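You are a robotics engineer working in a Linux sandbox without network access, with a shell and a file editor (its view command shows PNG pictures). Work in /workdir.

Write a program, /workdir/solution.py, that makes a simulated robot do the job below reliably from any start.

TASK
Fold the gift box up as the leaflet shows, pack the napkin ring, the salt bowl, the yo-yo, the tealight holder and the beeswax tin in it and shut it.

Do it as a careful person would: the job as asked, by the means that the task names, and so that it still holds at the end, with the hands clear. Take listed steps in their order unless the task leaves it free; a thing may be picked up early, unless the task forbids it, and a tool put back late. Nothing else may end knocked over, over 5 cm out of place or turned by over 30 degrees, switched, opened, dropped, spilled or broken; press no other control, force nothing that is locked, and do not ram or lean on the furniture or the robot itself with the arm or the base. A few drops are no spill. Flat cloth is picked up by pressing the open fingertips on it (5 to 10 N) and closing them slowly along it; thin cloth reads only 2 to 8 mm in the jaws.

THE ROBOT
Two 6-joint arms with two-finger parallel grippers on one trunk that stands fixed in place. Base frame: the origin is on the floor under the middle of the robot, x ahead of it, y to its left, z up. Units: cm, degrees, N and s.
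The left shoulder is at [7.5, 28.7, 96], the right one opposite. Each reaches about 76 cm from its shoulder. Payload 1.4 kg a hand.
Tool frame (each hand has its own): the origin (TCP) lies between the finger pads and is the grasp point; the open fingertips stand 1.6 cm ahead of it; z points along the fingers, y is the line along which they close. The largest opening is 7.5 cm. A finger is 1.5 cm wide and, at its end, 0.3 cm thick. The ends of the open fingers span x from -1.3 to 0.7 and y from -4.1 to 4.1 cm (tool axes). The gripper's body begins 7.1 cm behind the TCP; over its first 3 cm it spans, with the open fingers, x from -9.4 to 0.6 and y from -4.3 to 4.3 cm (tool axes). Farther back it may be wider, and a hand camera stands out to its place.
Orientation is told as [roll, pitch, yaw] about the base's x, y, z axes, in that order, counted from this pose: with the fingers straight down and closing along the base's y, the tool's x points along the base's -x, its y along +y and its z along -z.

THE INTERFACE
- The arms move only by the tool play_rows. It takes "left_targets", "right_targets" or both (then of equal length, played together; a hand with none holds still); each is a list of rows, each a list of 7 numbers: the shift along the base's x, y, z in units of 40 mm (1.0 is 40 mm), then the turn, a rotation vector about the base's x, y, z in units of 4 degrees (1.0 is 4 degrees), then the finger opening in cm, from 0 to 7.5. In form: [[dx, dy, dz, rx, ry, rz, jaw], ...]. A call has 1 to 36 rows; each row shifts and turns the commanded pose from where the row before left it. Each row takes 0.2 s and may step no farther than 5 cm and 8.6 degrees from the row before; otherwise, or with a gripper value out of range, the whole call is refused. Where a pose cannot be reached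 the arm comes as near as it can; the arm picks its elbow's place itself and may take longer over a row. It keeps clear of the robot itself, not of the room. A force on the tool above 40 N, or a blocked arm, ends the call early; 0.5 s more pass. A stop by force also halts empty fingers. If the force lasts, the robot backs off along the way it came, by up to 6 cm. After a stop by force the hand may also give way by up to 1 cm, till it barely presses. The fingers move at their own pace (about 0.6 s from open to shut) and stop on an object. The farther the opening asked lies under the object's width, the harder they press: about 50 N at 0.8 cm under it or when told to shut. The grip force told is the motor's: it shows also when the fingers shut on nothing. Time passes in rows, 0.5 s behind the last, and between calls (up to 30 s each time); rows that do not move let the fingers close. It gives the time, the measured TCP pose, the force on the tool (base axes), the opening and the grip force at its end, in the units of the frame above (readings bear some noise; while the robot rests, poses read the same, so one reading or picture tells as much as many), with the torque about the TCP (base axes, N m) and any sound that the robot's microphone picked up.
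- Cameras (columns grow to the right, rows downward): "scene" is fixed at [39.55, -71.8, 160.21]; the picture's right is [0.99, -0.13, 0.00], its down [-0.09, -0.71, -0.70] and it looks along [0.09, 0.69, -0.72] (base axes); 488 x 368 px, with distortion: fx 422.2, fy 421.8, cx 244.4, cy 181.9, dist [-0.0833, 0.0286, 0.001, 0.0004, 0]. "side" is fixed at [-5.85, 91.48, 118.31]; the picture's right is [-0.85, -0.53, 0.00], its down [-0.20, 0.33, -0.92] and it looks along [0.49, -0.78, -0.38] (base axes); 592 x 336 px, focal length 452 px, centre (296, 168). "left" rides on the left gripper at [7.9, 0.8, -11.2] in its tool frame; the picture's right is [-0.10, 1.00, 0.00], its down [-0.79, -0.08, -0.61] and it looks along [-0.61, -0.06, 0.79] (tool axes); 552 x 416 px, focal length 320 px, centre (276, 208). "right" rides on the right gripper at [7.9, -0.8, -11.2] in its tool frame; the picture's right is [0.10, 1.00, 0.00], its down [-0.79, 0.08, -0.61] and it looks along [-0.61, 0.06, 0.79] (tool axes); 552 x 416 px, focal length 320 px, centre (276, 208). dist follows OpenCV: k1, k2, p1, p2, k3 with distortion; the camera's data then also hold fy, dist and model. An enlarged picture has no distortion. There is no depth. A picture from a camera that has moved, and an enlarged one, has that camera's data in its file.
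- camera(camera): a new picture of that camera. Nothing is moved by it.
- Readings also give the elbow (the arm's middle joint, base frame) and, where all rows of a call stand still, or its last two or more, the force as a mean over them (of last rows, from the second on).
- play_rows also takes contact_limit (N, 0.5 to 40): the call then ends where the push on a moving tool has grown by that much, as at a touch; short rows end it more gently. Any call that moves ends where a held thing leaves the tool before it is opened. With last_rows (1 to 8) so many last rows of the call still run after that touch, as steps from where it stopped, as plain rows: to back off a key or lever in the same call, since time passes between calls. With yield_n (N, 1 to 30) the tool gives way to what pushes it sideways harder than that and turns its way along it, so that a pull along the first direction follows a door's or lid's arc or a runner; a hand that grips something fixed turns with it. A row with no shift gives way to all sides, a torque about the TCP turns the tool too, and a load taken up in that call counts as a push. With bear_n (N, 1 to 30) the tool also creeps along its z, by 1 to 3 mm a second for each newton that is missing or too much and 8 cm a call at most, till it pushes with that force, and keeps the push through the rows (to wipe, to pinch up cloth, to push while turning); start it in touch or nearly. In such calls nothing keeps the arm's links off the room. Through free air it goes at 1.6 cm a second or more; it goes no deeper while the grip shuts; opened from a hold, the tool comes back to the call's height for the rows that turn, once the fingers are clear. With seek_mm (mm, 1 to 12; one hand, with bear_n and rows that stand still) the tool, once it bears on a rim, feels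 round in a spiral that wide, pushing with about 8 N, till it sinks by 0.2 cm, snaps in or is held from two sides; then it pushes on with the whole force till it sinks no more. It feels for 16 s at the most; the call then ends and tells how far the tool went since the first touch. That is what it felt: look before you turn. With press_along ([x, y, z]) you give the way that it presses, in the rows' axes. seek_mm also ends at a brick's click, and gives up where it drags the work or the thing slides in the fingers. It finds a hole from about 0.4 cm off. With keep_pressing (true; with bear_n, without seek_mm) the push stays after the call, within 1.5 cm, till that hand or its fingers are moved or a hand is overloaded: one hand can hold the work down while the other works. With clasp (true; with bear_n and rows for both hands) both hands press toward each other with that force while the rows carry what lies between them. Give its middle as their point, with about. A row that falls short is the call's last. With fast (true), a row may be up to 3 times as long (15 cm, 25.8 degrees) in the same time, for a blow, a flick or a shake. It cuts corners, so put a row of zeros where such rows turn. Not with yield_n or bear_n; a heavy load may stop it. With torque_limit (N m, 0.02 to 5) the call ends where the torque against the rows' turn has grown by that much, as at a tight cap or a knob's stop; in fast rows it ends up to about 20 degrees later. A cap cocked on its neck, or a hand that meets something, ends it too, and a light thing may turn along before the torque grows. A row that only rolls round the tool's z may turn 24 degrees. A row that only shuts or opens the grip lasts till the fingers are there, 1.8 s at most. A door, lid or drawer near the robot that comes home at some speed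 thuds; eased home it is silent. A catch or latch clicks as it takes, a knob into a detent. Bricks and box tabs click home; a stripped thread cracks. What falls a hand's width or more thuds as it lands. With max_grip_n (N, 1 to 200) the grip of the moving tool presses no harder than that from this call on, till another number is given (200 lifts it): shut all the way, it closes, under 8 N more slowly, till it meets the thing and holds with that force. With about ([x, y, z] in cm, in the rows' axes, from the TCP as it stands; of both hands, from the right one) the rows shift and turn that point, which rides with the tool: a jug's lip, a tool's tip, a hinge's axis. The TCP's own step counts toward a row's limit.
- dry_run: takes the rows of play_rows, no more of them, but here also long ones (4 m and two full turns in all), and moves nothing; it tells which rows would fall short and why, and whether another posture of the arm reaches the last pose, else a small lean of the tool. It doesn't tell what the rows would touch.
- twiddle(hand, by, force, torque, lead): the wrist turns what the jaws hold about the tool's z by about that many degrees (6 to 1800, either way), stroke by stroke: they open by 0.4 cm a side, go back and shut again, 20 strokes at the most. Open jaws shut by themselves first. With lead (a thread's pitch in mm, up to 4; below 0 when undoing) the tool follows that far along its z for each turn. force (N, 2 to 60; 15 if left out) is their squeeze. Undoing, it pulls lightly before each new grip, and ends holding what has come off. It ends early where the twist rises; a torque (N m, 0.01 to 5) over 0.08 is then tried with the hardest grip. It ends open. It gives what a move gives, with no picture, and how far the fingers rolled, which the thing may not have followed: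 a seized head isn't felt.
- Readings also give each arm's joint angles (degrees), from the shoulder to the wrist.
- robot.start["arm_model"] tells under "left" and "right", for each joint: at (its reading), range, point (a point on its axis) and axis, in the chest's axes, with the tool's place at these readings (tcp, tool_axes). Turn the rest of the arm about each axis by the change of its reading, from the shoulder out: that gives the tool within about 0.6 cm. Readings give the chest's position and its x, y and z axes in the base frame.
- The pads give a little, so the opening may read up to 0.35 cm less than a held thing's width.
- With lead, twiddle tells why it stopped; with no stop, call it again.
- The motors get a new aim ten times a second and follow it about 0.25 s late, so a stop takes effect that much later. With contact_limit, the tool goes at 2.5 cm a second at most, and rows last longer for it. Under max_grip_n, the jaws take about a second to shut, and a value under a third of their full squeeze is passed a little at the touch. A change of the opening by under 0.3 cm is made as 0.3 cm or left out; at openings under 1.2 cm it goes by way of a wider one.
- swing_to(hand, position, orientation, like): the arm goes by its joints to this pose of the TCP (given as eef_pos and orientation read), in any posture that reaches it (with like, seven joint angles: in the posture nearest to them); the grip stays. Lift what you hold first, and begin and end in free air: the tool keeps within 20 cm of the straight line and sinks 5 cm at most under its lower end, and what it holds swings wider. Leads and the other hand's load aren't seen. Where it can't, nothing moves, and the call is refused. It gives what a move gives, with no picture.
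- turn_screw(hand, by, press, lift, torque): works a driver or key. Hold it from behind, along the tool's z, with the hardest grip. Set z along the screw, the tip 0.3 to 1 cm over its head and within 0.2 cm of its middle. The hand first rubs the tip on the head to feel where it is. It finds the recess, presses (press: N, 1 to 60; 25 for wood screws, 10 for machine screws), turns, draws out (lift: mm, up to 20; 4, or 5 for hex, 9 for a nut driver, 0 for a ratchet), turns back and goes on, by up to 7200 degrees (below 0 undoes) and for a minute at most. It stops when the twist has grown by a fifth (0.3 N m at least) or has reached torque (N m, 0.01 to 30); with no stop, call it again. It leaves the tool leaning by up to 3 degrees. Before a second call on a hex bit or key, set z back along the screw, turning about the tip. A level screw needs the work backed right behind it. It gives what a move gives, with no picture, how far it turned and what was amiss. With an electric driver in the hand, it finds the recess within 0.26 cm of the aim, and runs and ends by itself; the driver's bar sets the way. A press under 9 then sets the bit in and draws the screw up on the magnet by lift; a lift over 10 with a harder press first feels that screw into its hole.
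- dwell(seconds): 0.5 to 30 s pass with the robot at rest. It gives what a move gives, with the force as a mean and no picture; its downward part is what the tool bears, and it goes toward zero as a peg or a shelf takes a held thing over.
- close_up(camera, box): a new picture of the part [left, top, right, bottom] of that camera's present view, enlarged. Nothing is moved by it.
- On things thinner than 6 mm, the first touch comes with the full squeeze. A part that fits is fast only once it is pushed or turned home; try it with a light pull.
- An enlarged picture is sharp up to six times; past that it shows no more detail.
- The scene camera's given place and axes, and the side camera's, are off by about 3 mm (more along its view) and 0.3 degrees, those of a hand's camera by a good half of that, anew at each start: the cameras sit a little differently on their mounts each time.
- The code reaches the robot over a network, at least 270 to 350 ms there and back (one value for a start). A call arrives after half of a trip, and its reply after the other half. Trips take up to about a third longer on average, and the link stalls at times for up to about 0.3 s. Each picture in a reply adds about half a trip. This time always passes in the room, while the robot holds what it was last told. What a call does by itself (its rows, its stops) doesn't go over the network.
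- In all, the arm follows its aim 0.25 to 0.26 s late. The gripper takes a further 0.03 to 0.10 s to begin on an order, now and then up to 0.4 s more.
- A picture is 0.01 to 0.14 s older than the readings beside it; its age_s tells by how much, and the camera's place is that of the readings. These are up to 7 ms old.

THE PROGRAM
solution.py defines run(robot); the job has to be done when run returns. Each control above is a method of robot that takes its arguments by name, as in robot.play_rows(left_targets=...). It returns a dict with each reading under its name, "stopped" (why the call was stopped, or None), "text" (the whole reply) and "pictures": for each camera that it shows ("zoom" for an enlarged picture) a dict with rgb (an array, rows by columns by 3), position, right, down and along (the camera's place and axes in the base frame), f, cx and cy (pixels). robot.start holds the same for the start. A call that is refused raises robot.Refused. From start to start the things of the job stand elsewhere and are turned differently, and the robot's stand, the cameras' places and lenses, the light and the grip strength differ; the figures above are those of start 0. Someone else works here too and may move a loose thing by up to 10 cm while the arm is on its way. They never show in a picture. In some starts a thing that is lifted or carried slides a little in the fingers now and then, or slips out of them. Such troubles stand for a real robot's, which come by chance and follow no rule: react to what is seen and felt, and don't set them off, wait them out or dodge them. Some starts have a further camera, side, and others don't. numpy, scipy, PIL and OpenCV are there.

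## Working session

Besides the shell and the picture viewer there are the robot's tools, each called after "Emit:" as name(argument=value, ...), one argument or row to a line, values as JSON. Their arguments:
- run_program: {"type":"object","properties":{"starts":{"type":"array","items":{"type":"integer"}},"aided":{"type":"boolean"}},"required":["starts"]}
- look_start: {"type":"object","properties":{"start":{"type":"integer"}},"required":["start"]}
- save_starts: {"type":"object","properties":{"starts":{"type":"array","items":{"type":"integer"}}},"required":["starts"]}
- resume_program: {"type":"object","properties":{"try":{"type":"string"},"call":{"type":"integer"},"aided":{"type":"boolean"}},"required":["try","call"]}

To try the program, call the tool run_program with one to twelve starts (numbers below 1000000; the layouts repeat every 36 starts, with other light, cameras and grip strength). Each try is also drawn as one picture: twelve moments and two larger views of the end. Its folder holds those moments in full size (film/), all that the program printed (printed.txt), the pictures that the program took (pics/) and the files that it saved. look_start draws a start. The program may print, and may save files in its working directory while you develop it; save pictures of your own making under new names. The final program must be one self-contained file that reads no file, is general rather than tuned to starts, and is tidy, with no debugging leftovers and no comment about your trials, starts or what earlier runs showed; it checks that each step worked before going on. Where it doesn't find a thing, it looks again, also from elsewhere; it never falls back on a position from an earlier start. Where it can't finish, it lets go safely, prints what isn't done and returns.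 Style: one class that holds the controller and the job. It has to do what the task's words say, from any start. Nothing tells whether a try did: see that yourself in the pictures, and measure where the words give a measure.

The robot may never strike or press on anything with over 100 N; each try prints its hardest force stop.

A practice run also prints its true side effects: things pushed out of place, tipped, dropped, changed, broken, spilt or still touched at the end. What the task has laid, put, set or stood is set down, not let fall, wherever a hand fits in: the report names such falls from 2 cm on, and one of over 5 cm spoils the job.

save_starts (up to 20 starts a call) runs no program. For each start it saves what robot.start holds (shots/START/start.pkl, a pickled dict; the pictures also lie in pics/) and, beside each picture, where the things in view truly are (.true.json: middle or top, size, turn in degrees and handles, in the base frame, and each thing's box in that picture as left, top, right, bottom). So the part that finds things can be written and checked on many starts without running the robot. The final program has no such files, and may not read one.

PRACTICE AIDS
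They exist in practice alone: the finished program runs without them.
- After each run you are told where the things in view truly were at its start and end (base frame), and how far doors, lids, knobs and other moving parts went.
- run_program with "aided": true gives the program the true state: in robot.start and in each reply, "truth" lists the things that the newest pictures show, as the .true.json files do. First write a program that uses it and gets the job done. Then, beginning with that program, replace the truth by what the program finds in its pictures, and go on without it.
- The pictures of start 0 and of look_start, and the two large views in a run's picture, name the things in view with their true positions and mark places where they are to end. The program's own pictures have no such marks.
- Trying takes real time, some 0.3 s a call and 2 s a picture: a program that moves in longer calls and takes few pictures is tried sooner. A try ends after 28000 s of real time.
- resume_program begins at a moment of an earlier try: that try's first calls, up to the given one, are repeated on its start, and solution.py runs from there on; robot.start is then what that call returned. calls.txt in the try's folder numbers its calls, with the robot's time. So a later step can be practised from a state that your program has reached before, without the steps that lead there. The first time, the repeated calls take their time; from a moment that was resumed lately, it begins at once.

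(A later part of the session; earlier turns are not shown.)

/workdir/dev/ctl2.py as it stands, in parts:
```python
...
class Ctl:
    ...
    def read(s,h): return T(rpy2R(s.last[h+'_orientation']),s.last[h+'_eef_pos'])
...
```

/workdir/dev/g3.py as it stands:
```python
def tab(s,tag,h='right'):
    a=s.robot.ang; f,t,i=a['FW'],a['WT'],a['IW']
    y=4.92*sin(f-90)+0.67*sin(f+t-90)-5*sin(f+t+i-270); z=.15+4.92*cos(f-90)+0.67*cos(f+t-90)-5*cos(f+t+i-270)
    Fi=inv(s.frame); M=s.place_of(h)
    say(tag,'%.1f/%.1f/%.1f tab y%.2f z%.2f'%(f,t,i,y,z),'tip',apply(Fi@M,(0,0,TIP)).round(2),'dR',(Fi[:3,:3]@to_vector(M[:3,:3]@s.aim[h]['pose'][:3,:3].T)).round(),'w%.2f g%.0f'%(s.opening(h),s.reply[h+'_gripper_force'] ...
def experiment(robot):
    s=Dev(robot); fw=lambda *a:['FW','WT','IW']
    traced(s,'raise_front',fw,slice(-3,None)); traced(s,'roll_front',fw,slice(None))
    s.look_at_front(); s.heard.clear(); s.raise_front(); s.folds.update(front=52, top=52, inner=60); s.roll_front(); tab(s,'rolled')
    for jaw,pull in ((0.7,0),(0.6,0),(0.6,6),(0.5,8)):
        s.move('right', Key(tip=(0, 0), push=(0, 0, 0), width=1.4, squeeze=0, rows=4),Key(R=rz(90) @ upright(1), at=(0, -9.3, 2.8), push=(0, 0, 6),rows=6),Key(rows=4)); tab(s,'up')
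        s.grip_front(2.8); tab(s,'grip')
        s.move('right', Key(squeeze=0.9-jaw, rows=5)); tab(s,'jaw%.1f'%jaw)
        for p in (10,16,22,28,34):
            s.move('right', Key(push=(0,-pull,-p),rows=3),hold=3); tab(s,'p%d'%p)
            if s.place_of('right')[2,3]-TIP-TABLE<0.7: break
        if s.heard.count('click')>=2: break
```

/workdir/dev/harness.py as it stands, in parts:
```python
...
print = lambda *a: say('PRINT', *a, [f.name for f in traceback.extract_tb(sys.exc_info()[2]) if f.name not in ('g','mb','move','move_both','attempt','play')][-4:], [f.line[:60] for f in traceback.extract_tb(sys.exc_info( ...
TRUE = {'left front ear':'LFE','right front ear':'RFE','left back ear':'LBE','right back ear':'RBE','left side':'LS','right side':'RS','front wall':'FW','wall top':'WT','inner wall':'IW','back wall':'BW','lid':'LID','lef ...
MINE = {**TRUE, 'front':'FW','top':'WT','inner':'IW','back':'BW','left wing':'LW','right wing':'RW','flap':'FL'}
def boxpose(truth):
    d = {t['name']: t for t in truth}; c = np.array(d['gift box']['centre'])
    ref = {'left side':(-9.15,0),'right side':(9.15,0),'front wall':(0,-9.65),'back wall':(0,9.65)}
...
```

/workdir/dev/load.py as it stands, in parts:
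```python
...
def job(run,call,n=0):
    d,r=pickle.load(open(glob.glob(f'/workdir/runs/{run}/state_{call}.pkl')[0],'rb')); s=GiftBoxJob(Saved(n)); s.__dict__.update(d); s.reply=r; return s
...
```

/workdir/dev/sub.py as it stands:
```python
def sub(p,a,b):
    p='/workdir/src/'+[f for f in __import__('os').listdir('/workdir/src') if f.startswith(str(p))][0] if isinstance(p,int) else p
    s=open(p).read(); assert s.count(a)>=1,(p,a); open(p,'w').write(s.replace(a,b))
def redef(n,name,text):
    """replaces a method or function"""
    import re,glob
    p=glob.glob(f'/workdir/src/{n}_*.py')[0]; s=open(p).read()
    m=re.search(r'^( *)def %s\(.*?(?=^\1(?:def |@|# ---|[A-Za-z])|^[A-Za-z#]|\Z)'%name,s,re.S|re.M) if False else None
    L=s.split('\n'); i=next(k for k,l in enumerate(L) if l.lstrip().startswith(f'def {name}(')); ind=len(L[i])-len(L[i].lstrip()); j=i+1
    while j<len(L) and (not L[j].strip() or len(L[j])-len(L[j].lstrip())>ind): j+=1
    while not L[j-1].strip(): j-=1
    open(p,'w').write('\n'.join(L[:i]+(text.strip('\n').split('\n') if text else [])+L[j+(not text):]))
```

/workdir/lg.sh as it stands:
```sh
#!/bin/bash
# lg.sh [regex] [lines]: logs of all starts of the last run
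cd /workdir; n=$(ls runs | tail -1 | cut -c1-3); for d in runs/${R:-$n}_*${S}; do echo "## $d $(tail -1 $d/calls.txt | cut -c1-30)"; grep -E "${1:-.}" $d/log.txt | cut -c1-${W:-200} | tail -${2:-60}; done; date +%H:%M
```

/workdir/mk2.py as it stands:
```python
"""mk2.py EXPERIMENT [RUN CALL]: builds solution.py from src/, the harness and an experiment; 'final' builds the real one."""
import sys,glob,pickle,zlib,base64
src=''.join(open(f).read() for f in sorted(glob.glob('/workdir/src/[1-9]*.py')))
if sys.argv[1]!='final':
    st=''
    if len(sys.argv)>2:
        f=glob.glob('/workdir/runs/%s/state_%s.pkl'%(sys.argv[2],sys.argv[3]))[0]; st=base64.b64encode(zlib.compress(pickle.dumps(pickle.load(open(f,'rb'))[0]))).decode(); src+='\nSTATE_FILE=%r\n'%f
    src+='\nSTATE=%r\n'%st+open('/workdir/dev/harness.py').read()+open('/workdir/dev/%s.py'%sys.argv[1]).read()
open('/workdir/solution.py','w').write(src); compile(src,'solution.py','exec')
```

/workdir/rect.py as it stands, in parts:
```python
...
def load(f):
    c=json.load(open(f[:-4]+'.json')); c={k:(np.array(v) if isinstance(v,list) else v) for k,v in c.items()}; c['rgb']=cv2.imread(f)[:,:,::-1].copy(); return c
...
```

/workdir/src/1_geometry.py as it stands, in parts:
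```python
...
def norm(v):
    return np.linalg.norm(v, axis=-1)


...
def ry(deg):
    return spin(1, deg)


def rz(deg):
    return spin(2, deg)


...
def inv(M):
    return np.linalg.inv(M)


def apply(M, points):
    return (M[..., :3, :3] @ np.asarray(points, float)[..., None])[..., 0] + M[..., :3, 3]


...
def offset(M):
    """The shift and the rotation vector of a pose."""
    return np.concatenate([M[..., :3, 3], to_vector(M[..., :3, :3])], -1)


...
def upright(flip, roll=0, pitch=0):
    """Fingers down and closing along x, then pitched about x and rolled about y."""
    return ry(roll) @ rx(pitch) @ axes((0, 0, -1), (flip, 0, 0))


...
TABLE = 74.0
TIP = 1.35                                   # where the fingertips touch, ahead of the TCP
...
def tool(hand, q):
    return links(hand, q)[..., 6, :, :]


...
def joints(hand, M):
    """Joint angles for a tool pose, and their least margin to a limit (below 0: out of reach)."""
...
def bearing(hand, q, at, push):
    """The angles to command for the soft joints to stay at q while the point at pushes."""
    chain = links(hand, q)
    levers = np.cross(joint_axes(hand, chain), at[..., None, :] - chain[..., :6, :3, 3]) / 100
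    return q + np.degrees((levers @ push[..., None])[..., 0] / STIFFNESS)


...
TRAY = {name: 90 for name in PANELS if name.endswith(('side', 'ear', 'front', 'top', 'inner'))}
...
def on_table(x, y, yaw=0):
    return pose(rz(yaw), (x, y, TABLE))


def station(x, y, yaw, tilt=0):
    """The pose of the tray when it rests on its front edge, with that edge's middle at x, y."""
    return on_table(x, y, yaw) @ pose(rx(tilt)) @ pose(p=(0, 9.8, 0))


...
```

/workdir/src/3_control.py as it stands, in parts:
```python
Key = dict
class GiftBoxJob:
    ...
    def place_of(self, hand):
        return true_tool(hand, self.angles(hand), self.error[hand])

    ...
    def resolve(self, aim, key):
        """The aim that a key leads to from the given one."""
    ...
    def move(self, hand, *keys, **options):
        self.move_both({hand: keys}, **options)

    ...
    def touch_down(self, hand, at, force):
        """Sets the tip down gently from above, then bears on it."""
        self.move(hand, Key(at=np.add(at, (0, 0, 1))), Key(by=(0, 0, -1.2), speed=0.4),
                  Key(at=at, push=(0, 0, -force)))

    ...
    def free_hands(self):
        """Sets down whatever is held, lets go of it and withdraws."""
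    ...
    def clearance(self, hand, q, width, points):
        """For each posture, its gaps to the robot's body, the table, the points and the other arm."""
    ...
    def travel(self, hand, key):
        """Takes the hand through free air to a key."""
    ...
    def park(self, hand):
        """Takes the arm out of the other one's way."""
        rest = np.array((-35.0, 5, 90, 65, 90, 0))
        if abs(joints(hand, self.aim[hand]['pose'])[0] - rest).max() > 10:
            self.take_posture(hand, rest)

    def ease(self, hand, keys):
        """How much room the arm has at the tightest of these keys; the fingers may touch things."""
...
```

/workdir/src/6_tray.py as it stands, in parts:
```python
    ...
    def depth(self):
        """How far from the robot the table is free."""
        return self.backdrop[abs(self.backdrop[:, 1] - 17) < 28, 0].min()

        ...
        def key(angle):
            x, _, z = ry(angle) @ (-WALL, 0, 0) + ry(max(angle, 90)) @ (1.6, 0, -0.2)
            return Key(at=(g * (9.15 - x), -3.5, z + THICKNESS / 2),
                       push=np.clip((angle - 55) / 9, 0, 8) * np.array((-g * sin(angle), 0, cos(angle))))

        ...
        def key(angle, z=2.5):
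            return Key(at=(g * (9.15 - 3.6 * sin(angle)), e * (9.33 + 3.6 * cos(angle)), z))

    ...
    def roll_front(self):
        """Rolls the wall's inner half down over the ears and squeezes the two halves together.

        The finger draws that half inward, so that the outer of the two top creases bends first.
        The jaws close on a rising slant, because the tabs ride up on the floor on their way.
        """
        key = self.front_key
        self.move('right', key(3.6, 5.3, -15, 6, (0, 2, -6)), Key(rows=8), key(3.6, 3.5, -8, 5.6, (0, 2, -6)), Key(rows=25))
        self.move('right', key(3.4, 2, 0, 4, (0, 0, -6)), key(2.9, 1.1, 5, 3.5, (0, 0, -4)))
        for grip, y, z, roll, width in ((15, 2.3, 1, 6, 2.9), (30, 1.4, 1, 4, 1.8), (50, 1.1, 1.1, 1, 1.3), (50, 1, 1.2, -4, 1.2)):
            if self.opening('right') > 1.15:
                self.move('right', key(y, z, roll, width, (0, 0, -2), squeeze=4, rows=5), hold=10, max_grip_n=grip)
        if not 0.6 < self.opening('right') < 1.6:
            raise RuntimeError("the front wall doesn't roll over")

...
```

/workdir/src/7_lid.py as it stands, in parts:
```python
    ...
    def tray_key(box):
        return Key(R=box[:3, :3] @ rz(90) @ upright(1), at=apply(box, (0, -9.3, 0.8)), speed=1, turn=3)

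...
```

```bash
cd /workdir; ./lg.sh
```

```text
## runs/107_start8 644 1779.8 s play_rows
 look 606 r 77!IW 0.65!FW!WT!IW 0.71!FW!WT 0.80 1.00 (35.2,8.1,-0) err-0.2,-0.4,-0.4 
raise_front 1/0/0w0.0F2 25/8/7w0.2F15 91/42/13w6.0F6
roll_front 91/98/19w5.6F4 90/98/48w3.5F6 90/97/60w2.7F4 90/70/110w0.9F5
rolled 90.5/70.4/109.7 tab y0.62 z0.29 tip [ 0.23 -9.1   1.59] dR [ 1. -0.  0.] w0.90 g31 F [-1. -3.  4.]
up 89.8/69.8/108.3 tab y0.79 z0.31 tip [-0.09 -9.    4.05] dR [1. 0. 0.] w1.40 g0 F [ 0.  1. -1.]
grip 89.9/70.8/109.3 tab y0.62 z0.29 tip [-0.02 -9.31  2.81] dR [0. 0. 0.] w0.86 g37 F [0. 1. 1.]
jaw0.7 89.9/70.8/109.3 tab y0.62 z0.29 tip [-0.02 -9.31  2.8 ] dR [0. 0. 0.] w0.86 g38 F [-0.  0.  1.]
p10 89.9/70.8/109.3 tab y0.62 z0.29 tip [-0.01 -9.28  2.69] dR [ 0. -0.  0.] w0.86 g37 F [-0. -1. 11.]
p16 89.9/71.1/109.0 tab y0.62 z0.29 tip [ 0.05 -9.37  2.65] dR [-0. -0.  0.] w0.86 g38 F [ 0.  0. 17.]
p22 89.9/71.5/108.6 tab y0.63 z0.28 tip [ 0.03 -9.35  2.59] dR [-0. -0.  0.] w0.86 g38 F [-2. -1. 22.]
p28 89.9/71.6/108.5 tab y0.63 z0.28 tip [-0.   -9.41  2.52] dR [-0. -0.  0.] w0.86 g37 F [-1. -1. 29.]
p34 89.9/72.0/108.2 tab y0.62 z0.28 tip [-0.26 -9.7   2.  ] dR [-1.  0.  0.] w0.86 g37 F [-1. -1. 32.]
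up 89.6/77.0/101.9 tab y0.75 z0.23 tip [-0.05 -9.    4.08] dR [1. 1. 0.] w1.40 g0 F [-1.  0. -0.]
grip 89.7/77.5/102.8 tab y0.63 z0.22 tip [-0.04 -9.27  2.83] dR [0. 0. 0.] w0.88 g38 F [0. 0. 2.]
jaw0.6 89.7/77.5/102.8 tab y0.63 z0.22 tip [-0.04 -9.27  2.83] dR [0. 0. 0.] w0.88 g37 F [ 0. -1.  1.]
p10 89.7/77.5/102.8 tab y0.63 z0.22 tip [-0.01 -9.38  2.71] dR [-0.  0.  0.] w0.88 g37 F [ 1.  2. 12.]
p16 89.7/77.6/102.8 tab y0.62 z0.22 tip [ 0.03 -9.39  2.65] dR [-0.  0.  0.] w0.88 g37 F [-1. -0. 15.]
p22 89.7/77.7/102.6 tab y0.63 z0.22 tip [ 0.01 -9.38  2.6 ] dR [-0. -0.  0.] w0.88 g37 F [-1. -1. 24.]
p28 89.7/77.8/102.6 tab y0.62 z0.21 tip [-0.04 -9.53  2.49] dR [-1.  0.  0.] w0.88 g38 F [-0. -0. 28.]
p34 89.7/78.2/102.2 tab y0.62 z0.21 tip [-0.27 -9.74  2.02] dR [-1.  0.  0.] w0.88 g38 F [ 1.  1. 31.]
   > 637 heard: click, click
up 89.5/80.7/98.3 tab y0.75 z0.19 tip [-0.01 -9.1   4.22] dR [1. 0. 0.] w1.26 g0 F [-0.  0. -0.]
grip 89.6/81.0/99.5 tab y0.62 z0.18 tip [ 0.13 -9.36  2.87] dR [0. 0. 0.] w0.88 g38 F [-0.  1.  2.]
jaw0.6 89.6/81.0/99.5 tab y0.62 z0.18 tip [ 0.12 -9.36  2.87] dR [0. 0. 0.] w0.88 g37 F [1. 2. 2.]
p10 89.6/81.0/99.5 tab y0.62 z0.18 tip [ 0.16 -9.74  2.77] dR [-0.  0.  0.] w0.88 g38 F [-1.  5. 12.]
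p16 89.6/81.0/99.4 tab y0.63 z0.18 tip [ 0.21 -9.7   2.7 ] dR [-0. -0.  0.] w0.88 g37 F [ 0.  6. 17.]
p22 89.6/81.1/99.4 tab y0.62 z0.18 tip [ 0.2  -9.74  2.6 ] dR [-1. -0.  0.] w0.88 g38 F [-0.  4. 22.]
p28 89.6/81.1/99.3 tab y0.63 z0.18 tip [ 0.13 -9.83  2.48] dR [-1. -0.  0.] w0.88 g37 F [-0.  5. 28.]
p34 89.6/81.4/99.1 tab y0.62 z0.17 tip [ -0.03 -10.     2.06] dR [-2.  0.  0.] w0.88 g37 F [-1.  4. 32.]
05:42
```

```bash
cd /workdir; python3 - <<'E'
s=open('dev/g3.py').read(); s=s[:s.index("    for jaw,pull")]
s+='''    for grip,pull in ((8,0),(12,0),(16,0),(12,8)):
        s.move('right', Key(push=(0,0,0)),Key(tip=(0, 0), width=1.4, squeeze=0, rows=4),Key(R=rz(90) @ upright(1), at=(0, -9.3, 2.8), push=(0, 0, 3),rows=6),Key(push=(0,0,0),rows=2)); tab(s,'up')
        s.move('right', Key(width=0.9, squeeze=0.9, rows=3), hold=4, max_grip_n=grip); tab(s,'grip%d'%grip)
        for p in (10,16,22,28,34):
            s.move('right', Key(push=(0,-pull,-p),rows=3),hold=3); tab(s,'p%d'%p)
            if s.place_of('right')[2,3]-TIP-TABLE<0.7: break
        if s.robot.ang['WT']>88: break
'''
open('dev/g3.py','w').write(s)
E
python3 mk2.py g3 104_start8 602
```

```text
(no output)
```

Emit:
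resume_program(
  try="104_start8",
  call=602,
  aided=true,
)

```text
start 8: the program ran to its end; ended at 1788 s after 44 calls; force stops 0; side effects: gift box is still touched; gift box front is still touched; gift box inner is still touched; gift box left side is still touched; picture: runs/108_start8/film.png
truly, at the start (base frame, cm): gift box middle [32.2, 19.5, 74.1], turned -23.0 degrees; napkin ring middle [24.9, -5.5, 75.2], turned 85.0 degrees; gift box inside top [32.2, 19.7, 74.3], turned -23.0 degrees; salt bowl middle [46.3, -17.5, 75.2], turned 118.0 degrees; yo-yo middle [22.2, -25.1, 75.2], turned 98.0 degrees; tealight holder middle [30.7, -21.7, 75.2], turned 23.0 degrees; beeswax tin middle [40.8, -6.9, 75.0], turned 109.0 degrees; gift box front wall middle [27.4, 8.4, 74.1], turned to -0.0 degrees (shut 90.0, open 0.0); gift box wall top middle [26.3, 5.8, 74.1], turned to -0.0 degrees (shut 90.0, open 0.0); gift box right front ear middle [38.0, 3.7, 74.1], turned to -0.0 degrees (shut 90.0, open 0.0); gift box inner wall middle [25.2, 3.3, 74.1], turned to 0.0 degrees (shut 90.0, open 0.0); gift box right side middle [42.9, 15.0, 74.1], turned to 0.0 degrees (shut 90.0, open 0.0); gift box left front ear middle [16.7, 12.9, 74.1], turned to -0.0 degrees (shut 90.0, open 0.0); gift box left side middle [21.5, 24.1, 74.1], turned to 0.0 degrees (shut 90.0, open 0.0); gift box back wall middle [36.9, 30.7, 74.1], turned to -0.0 degrees (shut 90.0, open 0.0); gift box right back ear middle [47.6, 26.1, 74.1], turned to 0.0 degrees (shut 90.0, open 0.0)
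truly, at the end (base frame, cm): gift box middle [35.0, 8.7, 74.1], turned 0.0 degrees; napkin ring middle [20.3, -14.4, 76.2], turned 162.0 degrees; gift box inside top [35.0, 8.9, 74.3], turned 0.0 degrees; salt bowl middle [46.3, -17.5, 75.2], turned 118.0 degrees; yo-yo middle [60.1, -16.6, 75.2], turned -22.0 degrees; tealight holder middle [52.9, -11.2, 75.2], turned 31.0 degrees; beeswax tin middle [53.0, -22.4, 75.0], turned 79.0 degrees; gift box front wall middle [35.1, -1.0, 76.6], turned to 90.1 degrees (shut 90.0, open 0.0); gift box inner wall middle [35.1, -0.3, 76.9], turned to 111.5 degrees (shut 90.0, open 0.0); gift box wall top middle [35.1, -0.6, 79.2], turned to 68.5 degrees (shut 90.0, open 0.0); gift box left side middle [26.0, 8.7, 76.6], turned to 91.8 degrees (shut 90.0, open 0.0); gift box right front ear middle [41.4, -0.6, 76.7], turned to 89.7 degrees (shut 90.0, open 0.0); gift box left front ear middle [28.9, -0.7, 76.5], turned to 89.6 degrees (shut 90.0, open 0.0); gift box left back ear middle [28.7, 18.0, 76.5], turned to 89.4 degrees (shut 90.0, open 0.0); gift box back wall middle [35.0, 20.8, 74.1], turned to 0.0 degrees (shut 90.0, open 0.0); gift box right side middle [44.2, 8.7, 76.6], turned to 88.3 degrees (shut 90.0, open 0.0)
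truly, parts that move: gift box front wall turns from 90 (shut) to 0 (open) degrees: -0 at the start, -0 to 90.7 on the way, 90.1 at the end; gift box wall top turns from 90 (shut) to 0 (open) degrees: -0 at the start, -0 to 77.1 on the way, 68.5 at the end; gift box right front ear turns from 90 (shut) to 0 (open) degrees: -0 at the start, -0 to 96.3 on the way, 89.7 at the end; gift box inner wall turns from 90 (shut) to 0 (open) degrees: 0 at the start, 0 to 116.5 on the way, 111.5 at the end; gift box right side turns from 90 (shut) to 0 (open) degrees: 0 at the start, 0 to 88.3 on the way, 88.3 at the end; gift box left front ear turns from 90 (shut) to 0 (open) degrees: -0 at the start, -0 to 93.3 on the way, 89.6 at the end; gift box left side turns from 90 (shut) to 0 (open) degrees: 0 at the start, 0 to 92 on the way, 91.8 at the end; gift box back wall turns from 90 (shut) to 0 (open) degrees: -0 at the start, -0 to 8.4 on the way, 0 at the end
```

```bash
cd /workdir; ./lg.sh
```

```text
## runs/108_start8 646 1788.2 s play_rows
 look 606 r 78!IW 0.66!FW!WT!IW 0.68!FW!WT 0.85 1.00 (35.2,8.1,-0) err-0.2,-0.4,-0.4 
raise_front 0/-0/-0w0.0F2 25/8/7w0.2F16 91/42/14w6.0F4
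roll_front 90/70/52w5.6F3 88/77/73w3.5F5 90/70/110w1.2F1 90/63/116w0.9F3
rolled 90.5/63.2/116.5 tab y0.63 z0.37 tip [ 0.23 -9.13  0.96] dR [ 0. -0.  0.] w0.92 g32 F [ 0. -1.  3.]
up 89.7/62.2/111.4 tab y1.15 z0.42 tip [ 0.05 -9.18  2.2 ] dR [ 0. -0.  0.] w1.28 g2 F [-2.  0. -0.]
grip8 90.2/65.3/114.5 tab y0.63 z0.35 tip [ 0.07 -9.31  2.25] dR [-0. -0.  0.] w0.90 g8 F [1. 2. 0.]
p10 90.2/65.4/114.4 tab y0.63 z0.35 tip [ 0.13 -9.32  2.11] dR [-0. -0.  0.] w0.90 g8 F [2. 1. 9.]
p16 90.2/65.9/113.9 tab y0.63 z0.34 tip [ 0.14 -9.35  1.93] dR [-0. -0.  0.] w0.90 g8 F [-2.  0. 12.]
p22 90.1/67.8/112.1 tab y0.63 z0.32 tip [ 0.28 -9.39  0.7 ] dR [-1. -1.  1.] w0.90 g8 F [-1.  1. 13.]
p28 90.1/67.8/112.1 tab y0.63 z0.32 tip [ 0.28 -9.4   0.47] dR [-1. -1.  0.] w0.92 g9 F [-1.  1. 20.]
up 89.4/62.7/107.7 tab y1.43 z0.46 tip [-0.04 -9.16  2.42] dR [ 0. -0.  0.] w1.44 g1 F [-2. -0. -0.]
grip12 90.2/65.1/114.7 tab y0.63 z0.35 tip [-0.01 -9.32  2.43] dR [-0.  0.  0.] w0.84 g34 F [ 1.  2. -0.]
p10 90.2/65.1/114.7 tab y0.63 z0.35 tip [ 0.06 -9.36  2.35] dR [-0. -0.  0.] w0.84 g34 F [1. 1. 8.]
p16 90.2/65.1/114.7 tab y0.63 z0.35 tip [ 0.04 -9.39  2.26] dR [-0. -0.  0.] w0.84 g34 F [-0. -0. 16.]
p22 90.2/65.1/114.7 tab y0.63 z0.35 tip [ 0.04 -9.41  2.21] dR [-0. -0.  0.] w0.84 g34 F [-1. -0. 20.]
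p28 90.2/65.1/114.7 tab y0.63 z0.35 tip [-0.02 -9.49  2.1 ] dR [-1. -0.  0.] w0.84 g33 F [-0.  0. 27.]
p34 90.2/65.3/114.5 tab y0.63 z0.35 tip [-0.21 -9.69  1.66] dR [-1.  0.  0.] w0.84 g34 F [-2. -0. 31.]
up 89.5/62.8/109.0 tab y1.31 z0.44 tip [-0.04 -9.19  2.66] dR [0. 0. 0.] w1.32 g2 F [-2. -0.  1.]
grip16 90.2/65.0/114.8 tab y0.63 z0.35 tip [-0.02 -9.31  2.67] dR [0. 0. 0.] w0.88 g17 F [-0. -0.  1.]
p10 90.2/65.0/114.8 tab y0.63 z0.35 tip [ 0.02 -9.34  2.57] dR [ 0. -0.  0.] w0.88 g17 F [ 0.  1. 11.]
p16 90.2/65.0/114.8 tab y0.63 z0.35 tip [ 0.03 -9.38  2.51] dR [-0. -0.  0.] w0.88 g17 F [-1.  1. 16.]
p22 90.2/65.7/114.1 tab y0.63 z0.34 tip [ 0.03 -9.39  2.43] dR [-0. -0.  0.] w0.88 g17 F [-1. -1. 21.]
p28 90.1/67.9/112.1 tab y0.62 z0.32 tip [ 0.05 -9.45  2.21] dR [-0. -0.  0.] w0.88 g18 F [-0. -1. 25.]
p34 90.0/69.2/110.9 tab y0.62 z0.31 tip [ 0.08 -9.58  0.98] dR [-1. -1.  0.] w0.92 g19 F [-1. -0. 26.]
up 89.4/63.2/107.6 tab y1.39 z0.45 tip [ 0.09 -9.12  2.51] dR [0. 0. 0.] w1.42 g2 F [ 3.  3. -0.]
grip12 90.2/65.5/114.3 tab y0.63 z0.35 tip [ 0.01 -9.33  2.47] dR [-0.  0.  0.] w0.90 g8 F [1. 1. 0.]
p10 90.2/65.8/114.0 tab y0.63 z0.34 tip [ 0.08 -9.77  2.35] dR [-1.  0.  0.] w0.90 g9 F [-0.  7. 10.]
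p16 90.1/66.9/113.0 tab y0.63 z0.33 tip [ 0.09 -9.83  2.07] dR [-1. -0.  0.] w0.90 g9 F [-1.  8. 12.]
p22 90.1/68.3/111.7 tab y0.62 z0.32 tip [ 0.19 -9.91  0.82] dR [-2. -1.  0.] w0.90 g9 F [-2.  7. 13.]
p28 90.1/68.5/111.5 tab y0.62 z0.31 tip [  0.16 -10.04   0.39] dR [-2. -1.  0.] w0.92 g10 F [-2.  6. 20.]
05:48
```

```bash
cd /workdir; cat > /tmp/t1.py <<'E'
exec(open('/workdir/dev/load.py').read())
s=job('104_start8',602,8); s.folds.update(TRAY); print(s.depth(),s.edge)
def test(st,xr,lean,xl,yaw,roll,pitch):
    s.frame=s.box=station(*st)
    kr=Key(R=ry(-lean)@rz(90)@upright(1),at=(xr,-9.3,2),tip=(0,0),width=1,push=(0,0,0))
    kl=[Key(R=upright(1,roll,pitch)@rz(-yaw),at=(xl,-9.1,z),tip=(0,0),width=0,push=(0,0,p)) for z,p in ((9,0),(5.2,-28))]
    er,el=s.ease('right',[kr]),s.ease('left',kl)
    old=s.aim['right']; s.aim['right']=s.resolve(old,kr); s.reply['right_gripper_width']=1
    a=s.resolve(s.aim['left'],kl[1]); q=joints('left',a['pose'])[0]
    gap=s.clearance('left',q[None],0,s.backdrop)[0]; s.aim['right']=old
    d=offset(inv(a['pose'])@tool('left',bearing('left',q,a['pose'][:3,3],a['push'])))
    return er,el,gap[3],gap[2],s.ease('right',[s.tray_key(np.eye(4))]),norm(d[:3]),norm(d[3:])
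for st in ((40,-3,0),(40,-3,8),(41,-6,8),(45,-4.5,5),(46,-6,0)):
  for a in ((-6,30,7,0,0,-5),(-6,25,6,30,0,-5),(-6,30,7,45,0,-5),(-6,20,6,90,-10,0),(-5,10,7,90,-10,0),(-6,0,7,90,0,0),(5,-10,-7.5,0,-10,-5),(5,-20,-7.5,0,-5,-8)):
    print(st,a,np.array(test(st,*a)).round(1))
E
python3 /tmp/t1.py
```

```text
56.5 17.5
(40, -3, 0) (-6, 30, 7, 0, 0, -5) [ 2.7 -5.  -0.2 11.6  7.3 11.9 14.1]
(40, -3, 0) (-6, 25, 6, 30, 0, -5) [ 3.3 -6.1  0.8 12.1  7.3 11.5 12.1]
(40, -3, 0) (-6, 30, 7, 45, 0, -5) [ 2.7 -8.2  0.4  8.4  7.3 12.5 13.6]
(40, -3, 0) (-6, 20, 6, 90, -10, 0) [ 4.   4.7 -1.6  9.5  7.3 11.6 14.8]
(40, -3, 0) (-5, 10, 7, 90, -10, 0) [ 6.8 -2.3 -2.8  8.7  7.3 11.8 14.9]
(40, -3, 0) (-6, 0, 7, 90, 0, 0) [ 8.3 -9.1 -1.4  7.5  7.3 12.9 14.1]
(40, -3, 0) (5, -10, -7.5, 0, -10, -5) [-5.4  4.4 -6.8 21.4  7.3  9.3 14.6]
(40, -3, 0) (5, -20, -7.5, 0, -5, -8) [-12.3   5.5  -4.5  21.6   7.3   9.   13.8]
(40, -3, 8) (-6, 30, 7, 0, 0, -5) [ 2.8 -4.   1.4 12.2  7.2 11.2 12.6]
(40, -3, 8) (-6, 25, 6, 30, 0, -5) [ 3.3 -4.8  2.2 10.4  7.2 10.8 10.8]
(40, -3, 8) (-6, 30, 7, 45, 0, -5) [ 2.8 -6.4  2.3  7.6  7.2 11.6 12.2]
(40, -3, 8) (-6, 20, 6, 90, -10, 0) [ 4.1  5.7 -1.6 10.4  7.2 11.4 14.7]
(40, -3, 8) (-5, 10, 7, 90, -10, 0) [ 6.8  4.6 -2.8  9.7  7.2 11.6 14.8]
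(40, -3, 8) (-6, 0, 7, 90, 0, 0) [ 8.3 -7.  -1.9  7.5  7.2 12.  13. ]
(40, -3, 8) (5, -10, -7.5, 0, -10, -5) [-7.   4.6 -8.  23.3  7.2  9.1 13.6]
(40, -3, 8) (5, -20, -7.5, 0, -5, -8) [-14.5   5.5  -5.7  24.1   7.2   9.   13.3]
(41, -6, 8) (-6, 30, 7, 0, 0, -5) [ 3.8 -9.2  2.5 12.7  7.5 14.2 17.6]
(41, -6, 8) (-6, 25, 6, 30, 0, -5) [ 4.4 -9.9  1.3 11.4  7.5 13.8 16. ]
(41, -6, 8) (-6, 30, 7, 45, 0, -5) [  3.8 -11.5   3.6   8.3   7.5  14.8  17.4]
(41, -6, 8) (-6, 20, 6, 90, -10, 0) [ 5.1 -4.7 -1.6 10.4  7.5 12.5 16.2]
(41, -6, 8) (-5, 10, 7, 90, -10, 0) [ 7.8 -6.  -2.1  9.9  7.5 13.3 17.5]
(41, -6, 8) (-6, 0, 7, 90, 0, 0) [  8.7 -11.9  -3.3   8.3   7.5  15.1  18. ]
(41, -6, 8) (5, -10, -7.5, 0, -10, -5) [-5.7  5.5 -8.5 23.1  7.5 10.  14.1]
(41, -6, 8) (5, -20, -7.5, 0, -5, -8) [-13.4   6.5  -6.4  23.7   7.5   9.9  14. ]
(45, -4.5, 5) (-6, 30, 7, 0, 0, -5) [  7.5 -13.8   0.9  10.6   4.4  17.6  22.7]
(45, -4.5, 5) (-6, 25, 6, 30, 0, -5) [  8.3 -14.8  -0.7   9.6   4.4  17.2  20.9]
(45, -4.5, 5) (-6, 30, 7, 45, 0, -5) [  7.5 -16.7   1.3   6.9   4.4  18.4  22.4]
(45, -4.5, 5) (-6, 20, 6, 90, -10, 0) [ 9.  -9.5 -0.9  8.   4.4 15.6 21. ]
(45, -4.5, 5) (-5, 10, 7, 90, -10, 0) [  9.2 -11.   -2.1   7.6   4.4  16.7  22.4]
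(45, -4.5, 5) (-6, 0, 7, 90, 0, 0) [  7.9 -17.5  -4.    7.4   4.4  18.8  22.7]
(45, -4.5, 5) (5, -10, -7.5, 0, -10, -5) [-13.6   9.1  -3.9  18.6   4.4  10.7  15.6]
(45, -4.5, 5) (5, -20, -7.5, 0, -5, -8) [-21.3   9.3  -4.3  19.3   4.4  10.4  14.9]
(46, -6, 0) (-6, 30, 7, 0, 0, -5) [  7.5 -17.8  -0.3  10.6   4.4  20.7  26.9]
(46, -6, 0) (-6, 25, 6, 30, 0, -5) [  8.8 -18.9  -0.5  10.8   4.4  20.3  25.1]
(46, -6, 0) (-6, 30, 7, 45, 0, -5) [  7.5 -21.1  -0.2   7.5   4.4  21.6  26.6]
(46, -6, 0) (-6, 20, 6, 90, -10, 0) [  9.4 -13.5   0.    8.    4.4  18.6  25. ]
(46, -6, 0) (-5, 10, 7, 90, -10, 0) [  9.2 -15.1  -3.8   7.6   4.4  19.8  26.6]
(46, -6, 0) (-6, 0, 7, 90, 0, 0) [  7.9 -22.   -4.1   7.4   4.4  22.1  26.8]
(46, -6, 0) (5, -10, -7.5, 0, -10, -5) [-13.3   9.2  -3.4  16.9   4.4  11.3  16.7]
(46, -6, 0) (5, -20, -7.5, 0, -5, -8) [-20.7   8.7  -3.6  17.7   4.4  10.9  15.6]
```

```bash
cd /workdir; python3 - <<'E'
exec(open('/workdir/dev/sub.py').read())
sub(6,"key(3.6, 5.3, -15, 6, (0, 2, -6)), Key(rows=8), key(3.6, 3.5,","key(4, 5.3, -15, 6, (0, 2, -6)), Key(rows=8), key(3.7, 3.5,")
s=open('dev/g3.py').read(); s=s[:s.index("    for grip,pull")]
s+='''    for grip,p,ratchet in ((6,16,0),(10,22,0),(16,32,0),(50,32,1),(50,32,1),(50,32,1)):
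        s.move('right', Key(push=(0,0,0)),Key(tip=(0, 0), width=1.6, squeeze=0, rows=4),Key(R=rz(90) @ upright(1), at=(0, -9.3, 3), push=(0, 0, 2),rows=6),Key(push=(0,0,0),rows=2)); tab(s,'up')
        if s.robot.ang['WT']>72.5: break
        s.move('right', Key(width=0.9, squeeze=0.9, rows=3), hold=6, max_grip_n=grip); tab(s,'grip%d'%grip)
        s.move('right', Key(push=(0,0,-p),rows=16),hold=3); tab(s,'p%d'%p)
        if ratchet: s.move('right', Key(push=(0,0,0), width=1.4, squeeze=0)); tab(s,'ratchet')
    s.folds.update(TRAY)
    s.move('right', Key(width=1.25, squeeze=0, rows=3), Key(width=3, rows=6)); s.free_hands(); s.park('left')
    s.travel('right', Key(R=upright(-1,0,-5), at=(0, -9.1, 8), tip=(0, 0), width=7.5, squeeze=0)); tab(s,'above')
    s.touch_down('right', (0, -9.1, 5.3), 3); tab(s,'top3')
    for p in (6,9,12,16,20,26): s.move('right',Key(push=(0,0,-p)),hold=4); tab(s,'top%d'%p)
'''
open('dev/g3.py','w').write(s)
E
python3 mk2.py g3 104_start8 602
```

```text
(no output)
```

Emit:
resume_program(
  try="104_start8",
  call=602,
  aided=true,
)

```text
start 8: the program ran to its end; ended at 1770 s after 31 calls; force stops 1, the hardest at 88 N; side effects: gift box front is still touched; gift box inner is still touched; gift box left side is still touched; picture: runs/109_start8/film.png
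truly, at the start (base frame, cm): gift box middle [32.2, 19.5, 74.1], turned -23.0 degrees; napkin ring middle [24.9, -5.5, 75.2], turned 85.0 degrees; gift box inside top [32.2, 19.7, 74.3], turned -23.0 degrees; salt bowl middle [46.3, -17.5, 75.2], turned 118.0 degrees; yo-yo middle [22.2, -25.1, 75.2], turned 98.0 degrees; tealight holder middle [30.7, -21.7, 75.2], turned 23.0 degrees; beeswax tin middle [40.8, -6.9, 75.0], turned 109.0 degrees; gift box front wall middle [27.4, 8.4, 74.1], turned to -0.0 degrees (shut 90.0, open 0.0); gift box wall top middle [26.3, 5.8, 74.1], turned to -0.0 degrees (shut 90.0, open 0.0); gift box right front ear middle [38.0, 3.7, 74.1], turned to -0.0 degrees (shut 90.0, open 0.0); gift box inner wall middle [25.2, 3.3, 74.1], turned to 0.0 degrees (shut 90.0, open 0.0); gift box right side middle [42.9, 15.0, 74.1], turned to 0.0 degrees (shut 90.0, open 0.0); gift box left front ear middle [16.7, 12.9, 74.1], turned to -0.0 degrees (shut 90.0, open 0.0); gift box left side middle [21.5, 24.1, 74.1], turned to 0.0 degrees (shut 90.0, open 0.0); gift box back wall middle [36.9, 30.7, 74.1], turned to -0.0 degrees (shut 90.0, open 0.0); gift box right back ear middle [47.6, 26.1, 74.1], turned to 0.0 degrees (shut 90.0, open 0.0)
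truly, at the end (base frame, cm): gift box middle [35.0, 8.6, 74.2], turned 0.0 degrees; napkin ring middle [20.3, -14.4, 76.2], turned 162.0 degrees; gift box inside top [35.0, 8.8, 74.4], turned 0.0 degrees; salt bowl middle [46.3, -17.5, 75.2], turned 118.0 degrees; yo-yo middle [60.1, -16.6, 75.2], turned -22.0 degrees; tealight holder middle [52.9, -11.2, 75.2], turned 31.0 degrees; beeswax tin middle [53.0, -22.4, 75.0], turned 79.0 degrees; gift box front wall middle [35.1, -1.0, 76.7], turned to 89.7 degrees (shut 90.0, open 0.0); gift box inner wall middle [35.1, -0.2, 77.0], turned to 107.8 degrees (shut 90.0, open 0.0); gift box wall top middle [35.1, -0.7, 79.3], turned to 67.5 degrees (shut 90.0, open 0.0); gift box left side middle [26.0, 8.6, 76.7], turned to 91.8 degrees (shut 90.0, open 0.0); gift box right front ear middle [41.4, -0.7, 76.8], turned to 89.6 degrees (shut 90.0, open 0.0); gift box left back ear middle [28.7, 18.0, 76.5], turned to 89.4 degrees (shut 90.0, open 0.0); gift box left front ear middle [28.9, -0.7, 76.6], turned to 89.6 degrees (shut 90.0, open 0.0); gift box right side middle [44.3, 8.6, 76.7], turned to 88.2 degrees (shut 90.0, open 0.0); gift box back wall middle [35.0, 20.7, 74.2], turned to 0.3 degrees (shut 90.0, open 0.0)
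truly, parts that move: gift box front wall turns from 90 (shut) to 0 (open) degrees: -0 at the start, -0 to 90.6 on the way, 89.7 at the end; gift box wall top turns from 90 (shut) to 0 (open) degrees: -0 at the start, -0 to 78 on the way, 67.5 at the end; gift box right front ear turns from 90 (shut) to 0 (open) degrees: -0 at the start, -0 to 96.1 on the way, 89.6 at the end; gift box inner wall turns from 90 (shut) to 0 (open) degrees: 0 at the start, 0 to 116 on the way, 107.8 at the end; gift box right side turns from 90 (shut) to 0 (open) degrees: 0 at the start, 0 to 88.3 on the way, 88.2 at the end; gift box left front ear turns from 90 (shut) to 0 (open) degrees: -0 at the start, -0 to 92.5 on the way, 89.6 at the end; gift box left side turns from 90 (shut) to 0 (open) degrees: 0 at the start, 0 to 92 on the way, 91.8 at the end; gift box back wall turns from 90 (shut) to 0 (open) degrees: -0 at the start, -0 to 8.6 on the way, 0.3 at the end
```

```bash
cd /workdir; ./lg.sh
```

```text
## runs/109_start8 633 1769.8 s play_rows
 look 606 r 81!IW 0.63!FW!WT!IW 0.71!FW!WT 0.81 1.00 (35.2,8.0,-0) err-0.2,-0.4,-0.4 
raise_front 1/-0/-0w0.0F2 25/8/7w0.2F17 91/41/13w6.0F6
roll_front 90/71/50w5.6F4 88/78/72w3.5F3 90/69/111w1.2F2 90/64/116w0.9F1
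rolled 90.5/63.8/116.0 tab y0.62 z0.36 tip [ 0.21 -9.14  0.88] dR [1. 0. 0.] w0.90 g31 F [1. 0. 1.]
up 89.0/60.9/104.9 tab y1.80 z0.58 tip [ 0.04 -8.92  2.44] dR [ 1. -0.  0.] w1.72 g2 F [ 0.  1. -0.]
grip6 90.2/65.5/114.3 tab y0.63 z0.35 tip [ 0.02 -9.24  2.47] dR [0. 0. 0.] w0.86 g30 F [2. 2. 0.]
p16 90.2/65.5/114.4 tab y0.62 z0.35 tip [ 0.12 -9.29  2.31] dR [-0. -0.  0.] w0.86 g30 F [ 1.  1. 15.]
up 89.2/63.2/106.4 tab y1.50 z0.48 tip [ 0.05 -9.04  2.78] dR [ 1. -0.  0.] w1.44 g2 F [2. 3. 1.]
grip10 90.2/65.8/114.0 tab y0.63 z0.34 tip [ 0.04 -9.21  2.78] dR [0. 0. 0.] w0.90 g6 F [1. 1. 0.]
p22 90.1/67.9/112.0 tab y0.63 z0.32 tip [ 0.3  -9.35  0.51] dR [-1. -1.  0.] w0.92 g7 F [-0.  2. 14.]
up 89.3/63.5/106.7 tab y1.45 z0.46 tip [ 0.09 -9.08  2.54] dR [ 0. -0.  0.] w1.44 g2 F [ 1.  3. -2.]
grip16 90.2/65.9/114.0 tab y0.62 z0.34 tip [ 0.11 -9.29  2.5 ] dR [ 0. -0.  0.] w0.86 g33 F [ 1.  1. -1.]
p32 90.2/66.0/113.9 tab y0.62 z0.34 tip [ 0.05 -9.52  2.07] dR [-0. -0.  0.] w0.86 g33 F [-2.  0. 30.]
up 89.6/63.7/109.2 tab y1.22 z0.41 tip [ 0.16 -9.16  2.72] dR [ 0. -0.  0.] w1.24 g3 F [ 1.  3. -0.]
grip50 90.0/68.9/111.1 tab y0.63 z0.31 tip [ 0.12 -9.31  2.65] dR [ 0. -0.  0.] w0.86 g30 F [1. 1. 1.]
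p32 90.0/69.0/111.1 tab y0.62 z0.31 tip [-0.01 -9.59  2.19] dR [-1. -0.  0.] w0.86 g30 F [-1.  0. 31.]
   > 633 stopped in row 2 (right hand): the force on the tool passed its limit at 88 N (the readings are from after the stop); the commande
Error RuntimeError('stopped in row 2 (right hand): the force on the tool passed its limit at 88 N (the readings are from after the stop)') [('move', 795), ('move_both', 788), ('play', 772)]
06:00
```

```bash
cd /workdir; cat > /tmp/t1.py <<'E'
exec(open('/workdir/dev/load.py').read())
s=job('104_start8',602,8); s.folds.update(TRAY); s.backdrop=s.backdrop+(30,0,0)
def R(yaw,roll): return rz(90+yaw)@upright(1,roll,yaw/16)
print(R(80,0)[:,2])
for b in ((35,7.5),(39,7.5),(42.2,7.2),(48.2,-1)):
    s.frame=s.box=on_table(*b)
    ks=[Key(R=R(*a),at=(-0.6,-8.9,2),tip=(0.6,1),width=7.5,push=(0,-4,0)) for a in ((0,3),(30,8),(55,20),(68,30),(80,36))]
    ks+=[Key(R=R(y,r),at=(6.3,-9.3,5.2),tip=(0,-1),width=7.5,push=(0,-6,-p)) for y,r,p in ((82,24,6),(86,18,24))]
    print(b,np.round([s.ease('right',[k]) for k in ks],1))
    for r in (14,18,24):
        a=s.resolve(s.aim['right'],Key(ks[-1],R=R(86,r))); q=joints('right',a['pose'])[0]; qq=bearing('right',q,apply(s.box,ks[-1]['at']),a['push']); d=offset(inv(a['pose'])@tool('right',qq)); print('  ',r,q.round(),(qq-q).round(1),norm(d[:3]).round(1),norm(d[3:]).round(1))
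a=s.resolve(s.aim['right'],Key(R=upright(-1),at=(0,-9.3,5.2),tip=(0,0),push=(0,0,-26))); q=joints('right',a['pose'])[0]; print(bearing('right',q,a['pose'][:3,3],a['push'])-q)
s.frame=s.box=on_table(35,7.5); a=s.resolve(s.aim['right'],Key(R=R(0,0),at=(0,-9.3,2.2),tip=(0,0),push=(0,0,-34))); q=joints('right',a['pose'])[0]; print(bearing('right',q,a['pose'][:3,3],a['push'])-q)
E
python3 /tmp/t1.py; grep -h -B1 -A2 'blocked' runs/104_start*/log.txt | cut -c1-170 | head -40
```

```text
[-0.02 -0.09 -1.  ]
(35, 7.5) [ 8.9  6.9  7.4 10.   8.8 10.5  9.4]
   14 [ 51.  48.  82.  46. 105. -35.] [ -1.5   7.8   5.    6.2 -10.    2.2] 11.0 21.6
   18 [ 52.  47.  86.  42. 108. -34.] [ -1.5   7.8   5.1   7.1 -11.3   2.6] 11.6 22.8
   24 [ 54.  45.  91.  35. 113. -32.] [ -1.5   7.7   5.1   8.1 -13.2   3.2] 12.3 24.4
(39, 7.5) [ 7.3  5.   6.1  9.4  8.8 10.5  9.5]
   14 [ 48.  53.  72.  50. 104. -38.] [-1.7  8.3  5.2  7.  -9.7  2.2] 11.9 22.7
   18 [ 49.  52.  77.  45. 108. -38.] [ -1.7   8.3   5.3   8.  -10.9   2.6] 12.5 24.1
   24 [ 50.  50.  83.  37. 113. -37.] [ -1.7   8.3   5.4   9.2 -12.6   3.2] 13.4 25.8
(42.2, 7.2) [ 5.8  2.7  4.6  8.8  8.8 10.   8.7]
   14 [ 45.  58.  63.  54. 104. -41.] [-1.8  8.7  5.3  7.5 -9.4  2.2] 12.5 23.6
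   18 [ 45.  56.  68.  48. 107. -41.] [ -1.8   8.7   5.4   8.6 -10.6   2.6] 13.2 25.0
   24 [ 47.  54.  76.  40. 112. -40.] [ -1.8   8.7   5.5  10.1 -12.2   3.2] 14.2 26.8
(48.2, -1) [ 4.5 -2.2  6.1 10.3  8.8 10.5 10. ]
   14 [ 33.  56.  67.  49. 103. -54.] [-2.1  8.9  5.5  9.5 -8.1  2.2] 13.5 25.2
   18 [ 33.  53.  73.  42. 105. -53.] [-2.1  8.9  5.6 11.  -8.9  2.6] 14.4 26.9
   24 [ 35.  51.  81.  32. 109. -53.] [ -2.1   8.9   5.7  13.1 -10.1   3.2] 15.6 29.2
[ 0.    8.27  4.16 -3.25 -5.69  0.  ]
[ 0.    9.34  4.57 -6.55  5.53  0.  ]
stroke -1 left 1 0 30 11 34w0.0F1 34w0.0F1
   > 266 stopped in row 5 (left hand): the arm was blocked (hand on something outside); the commanded pose is now the measured one
stroke -1 left -1 0 30 11 34w7.5F1 34w7.5F23
PRINT Trouble in raising the sides: stopped in row 5 (left hand): the arm was blocked (hand on something outside) ['raise_sides', 'stroke'] ["self.move(hand, Key(R=beside
 look 270 l 1.00 (40.5,20.8,2) err0.0,-0.1,0.1 
 look 274 l 1.00 (40.5,20.6,2) err-0.0,-0.2,-0.2 LS=37/34
 look 278 l 1.00 (40.5,20.7,2) err-0.0,-0.2,0.2 RS=78/76
   > 280 stopped in row 12 (left hand): the arm was blocked (hand on something outside); the commanded pose is now the measured one
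stroke -1 left -1 0 30 11 34w7.5F1
PRINT Trouble in raising the sides: stopped in row 12 (left hand): the arm was blocked (hand on something outside) ['raise_sides', 'stroke', 'touch_down'] ['self.move(han
   > resync left
 look 285 l 1.00 (40.5,20.6,2) err0.0,-0.2,-0.2 
--
 look 293 l 1.00 (40.4,20.7,2) err-0.1,-0.2,0.1 RS=78/76
   > 296 stopped in row 5 (left hand): the arm was blocked (hand on something outside); the commanded pose is now the measured one
stroke -1 left -1 0 30 11 34w7.5F1 34w7.5F25
PRINT Trouble in raising the sides: stopped in row 5 (left hand): the arm was blocked (hand on something outside) ['raise_sides', 'stroke'] ["self.move(hand, Key(R=beside
 look 300 l 1.00 (40.1,20.6,2) err-0.0,-0.1,0.0 
 look 304 l 1.00 (40.1,20.5,2) err-0.0,-0.2,-0.2 LS=37/34
 look 308 l 1.00 (40.1,20.6,2) err-0.1,-0.1,0.1 RS=78/76
   > 310 stopped in row 12 (left hand): the arm was blocked (hand on something outside); the commanded pose is now the measured one
stroke -1 left -1 0 30 11 34w7.5F1
PRINT Trouble in raising the sides: stopped in row 12 (left hand): the arm was blocked (hand on something outside) ['raise_sides', 'stroke', 'touch_down'] ['self.move(han
   > resync left
 look 315 l 1.00 (40.2,20.5,2) err0.0,-0.2,0.0 
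--
 look 323 l 1.00 (40.1,20.5,2) err-0.1,-0.2,0.3 RS=77/76
   > 326 stopped in row 5 (left hand): the arm was blocked (hand on something outside); the commanded pose is now the measured one
stroke -1 left -1 0 30 11 34w7.5F1 34w7.5F23
PRINT Trouble in raising the sides: stopped in row 5 (left hand): the arm was blocked (hand on something outside) ['raise_sides', 'stroke'] ["self.move(hand, Key(R=beside
 look 330 l 1.00 (39.9,20.6,2) err-0.0,-0.1,0.1 
 look 334 l 1.00 (39.9,20.4,2) err-0.0,-0.2,-0.1 LS=37/34
--
stroke -1 left 1 0 30 11 36w0.0F0 36w0.0F1
   > 351 stopped in row 12 (left hand): the arm was blocked (hand on something outside); the commanded pose is now the measured one
stroke -1 left -1 0 30 11 36w7.5F0
PRINT Trouble in raising the sides: stopped in row 12 (left hand): the arm was blocked (hand on something outside) ['raise_sides', 'stroke', 'touch_down'] ['self.move(han
   > resync left
 look 356 l 1.00 (40.9,20.5,2) err0.0,-0.2,-0.2 
--
```

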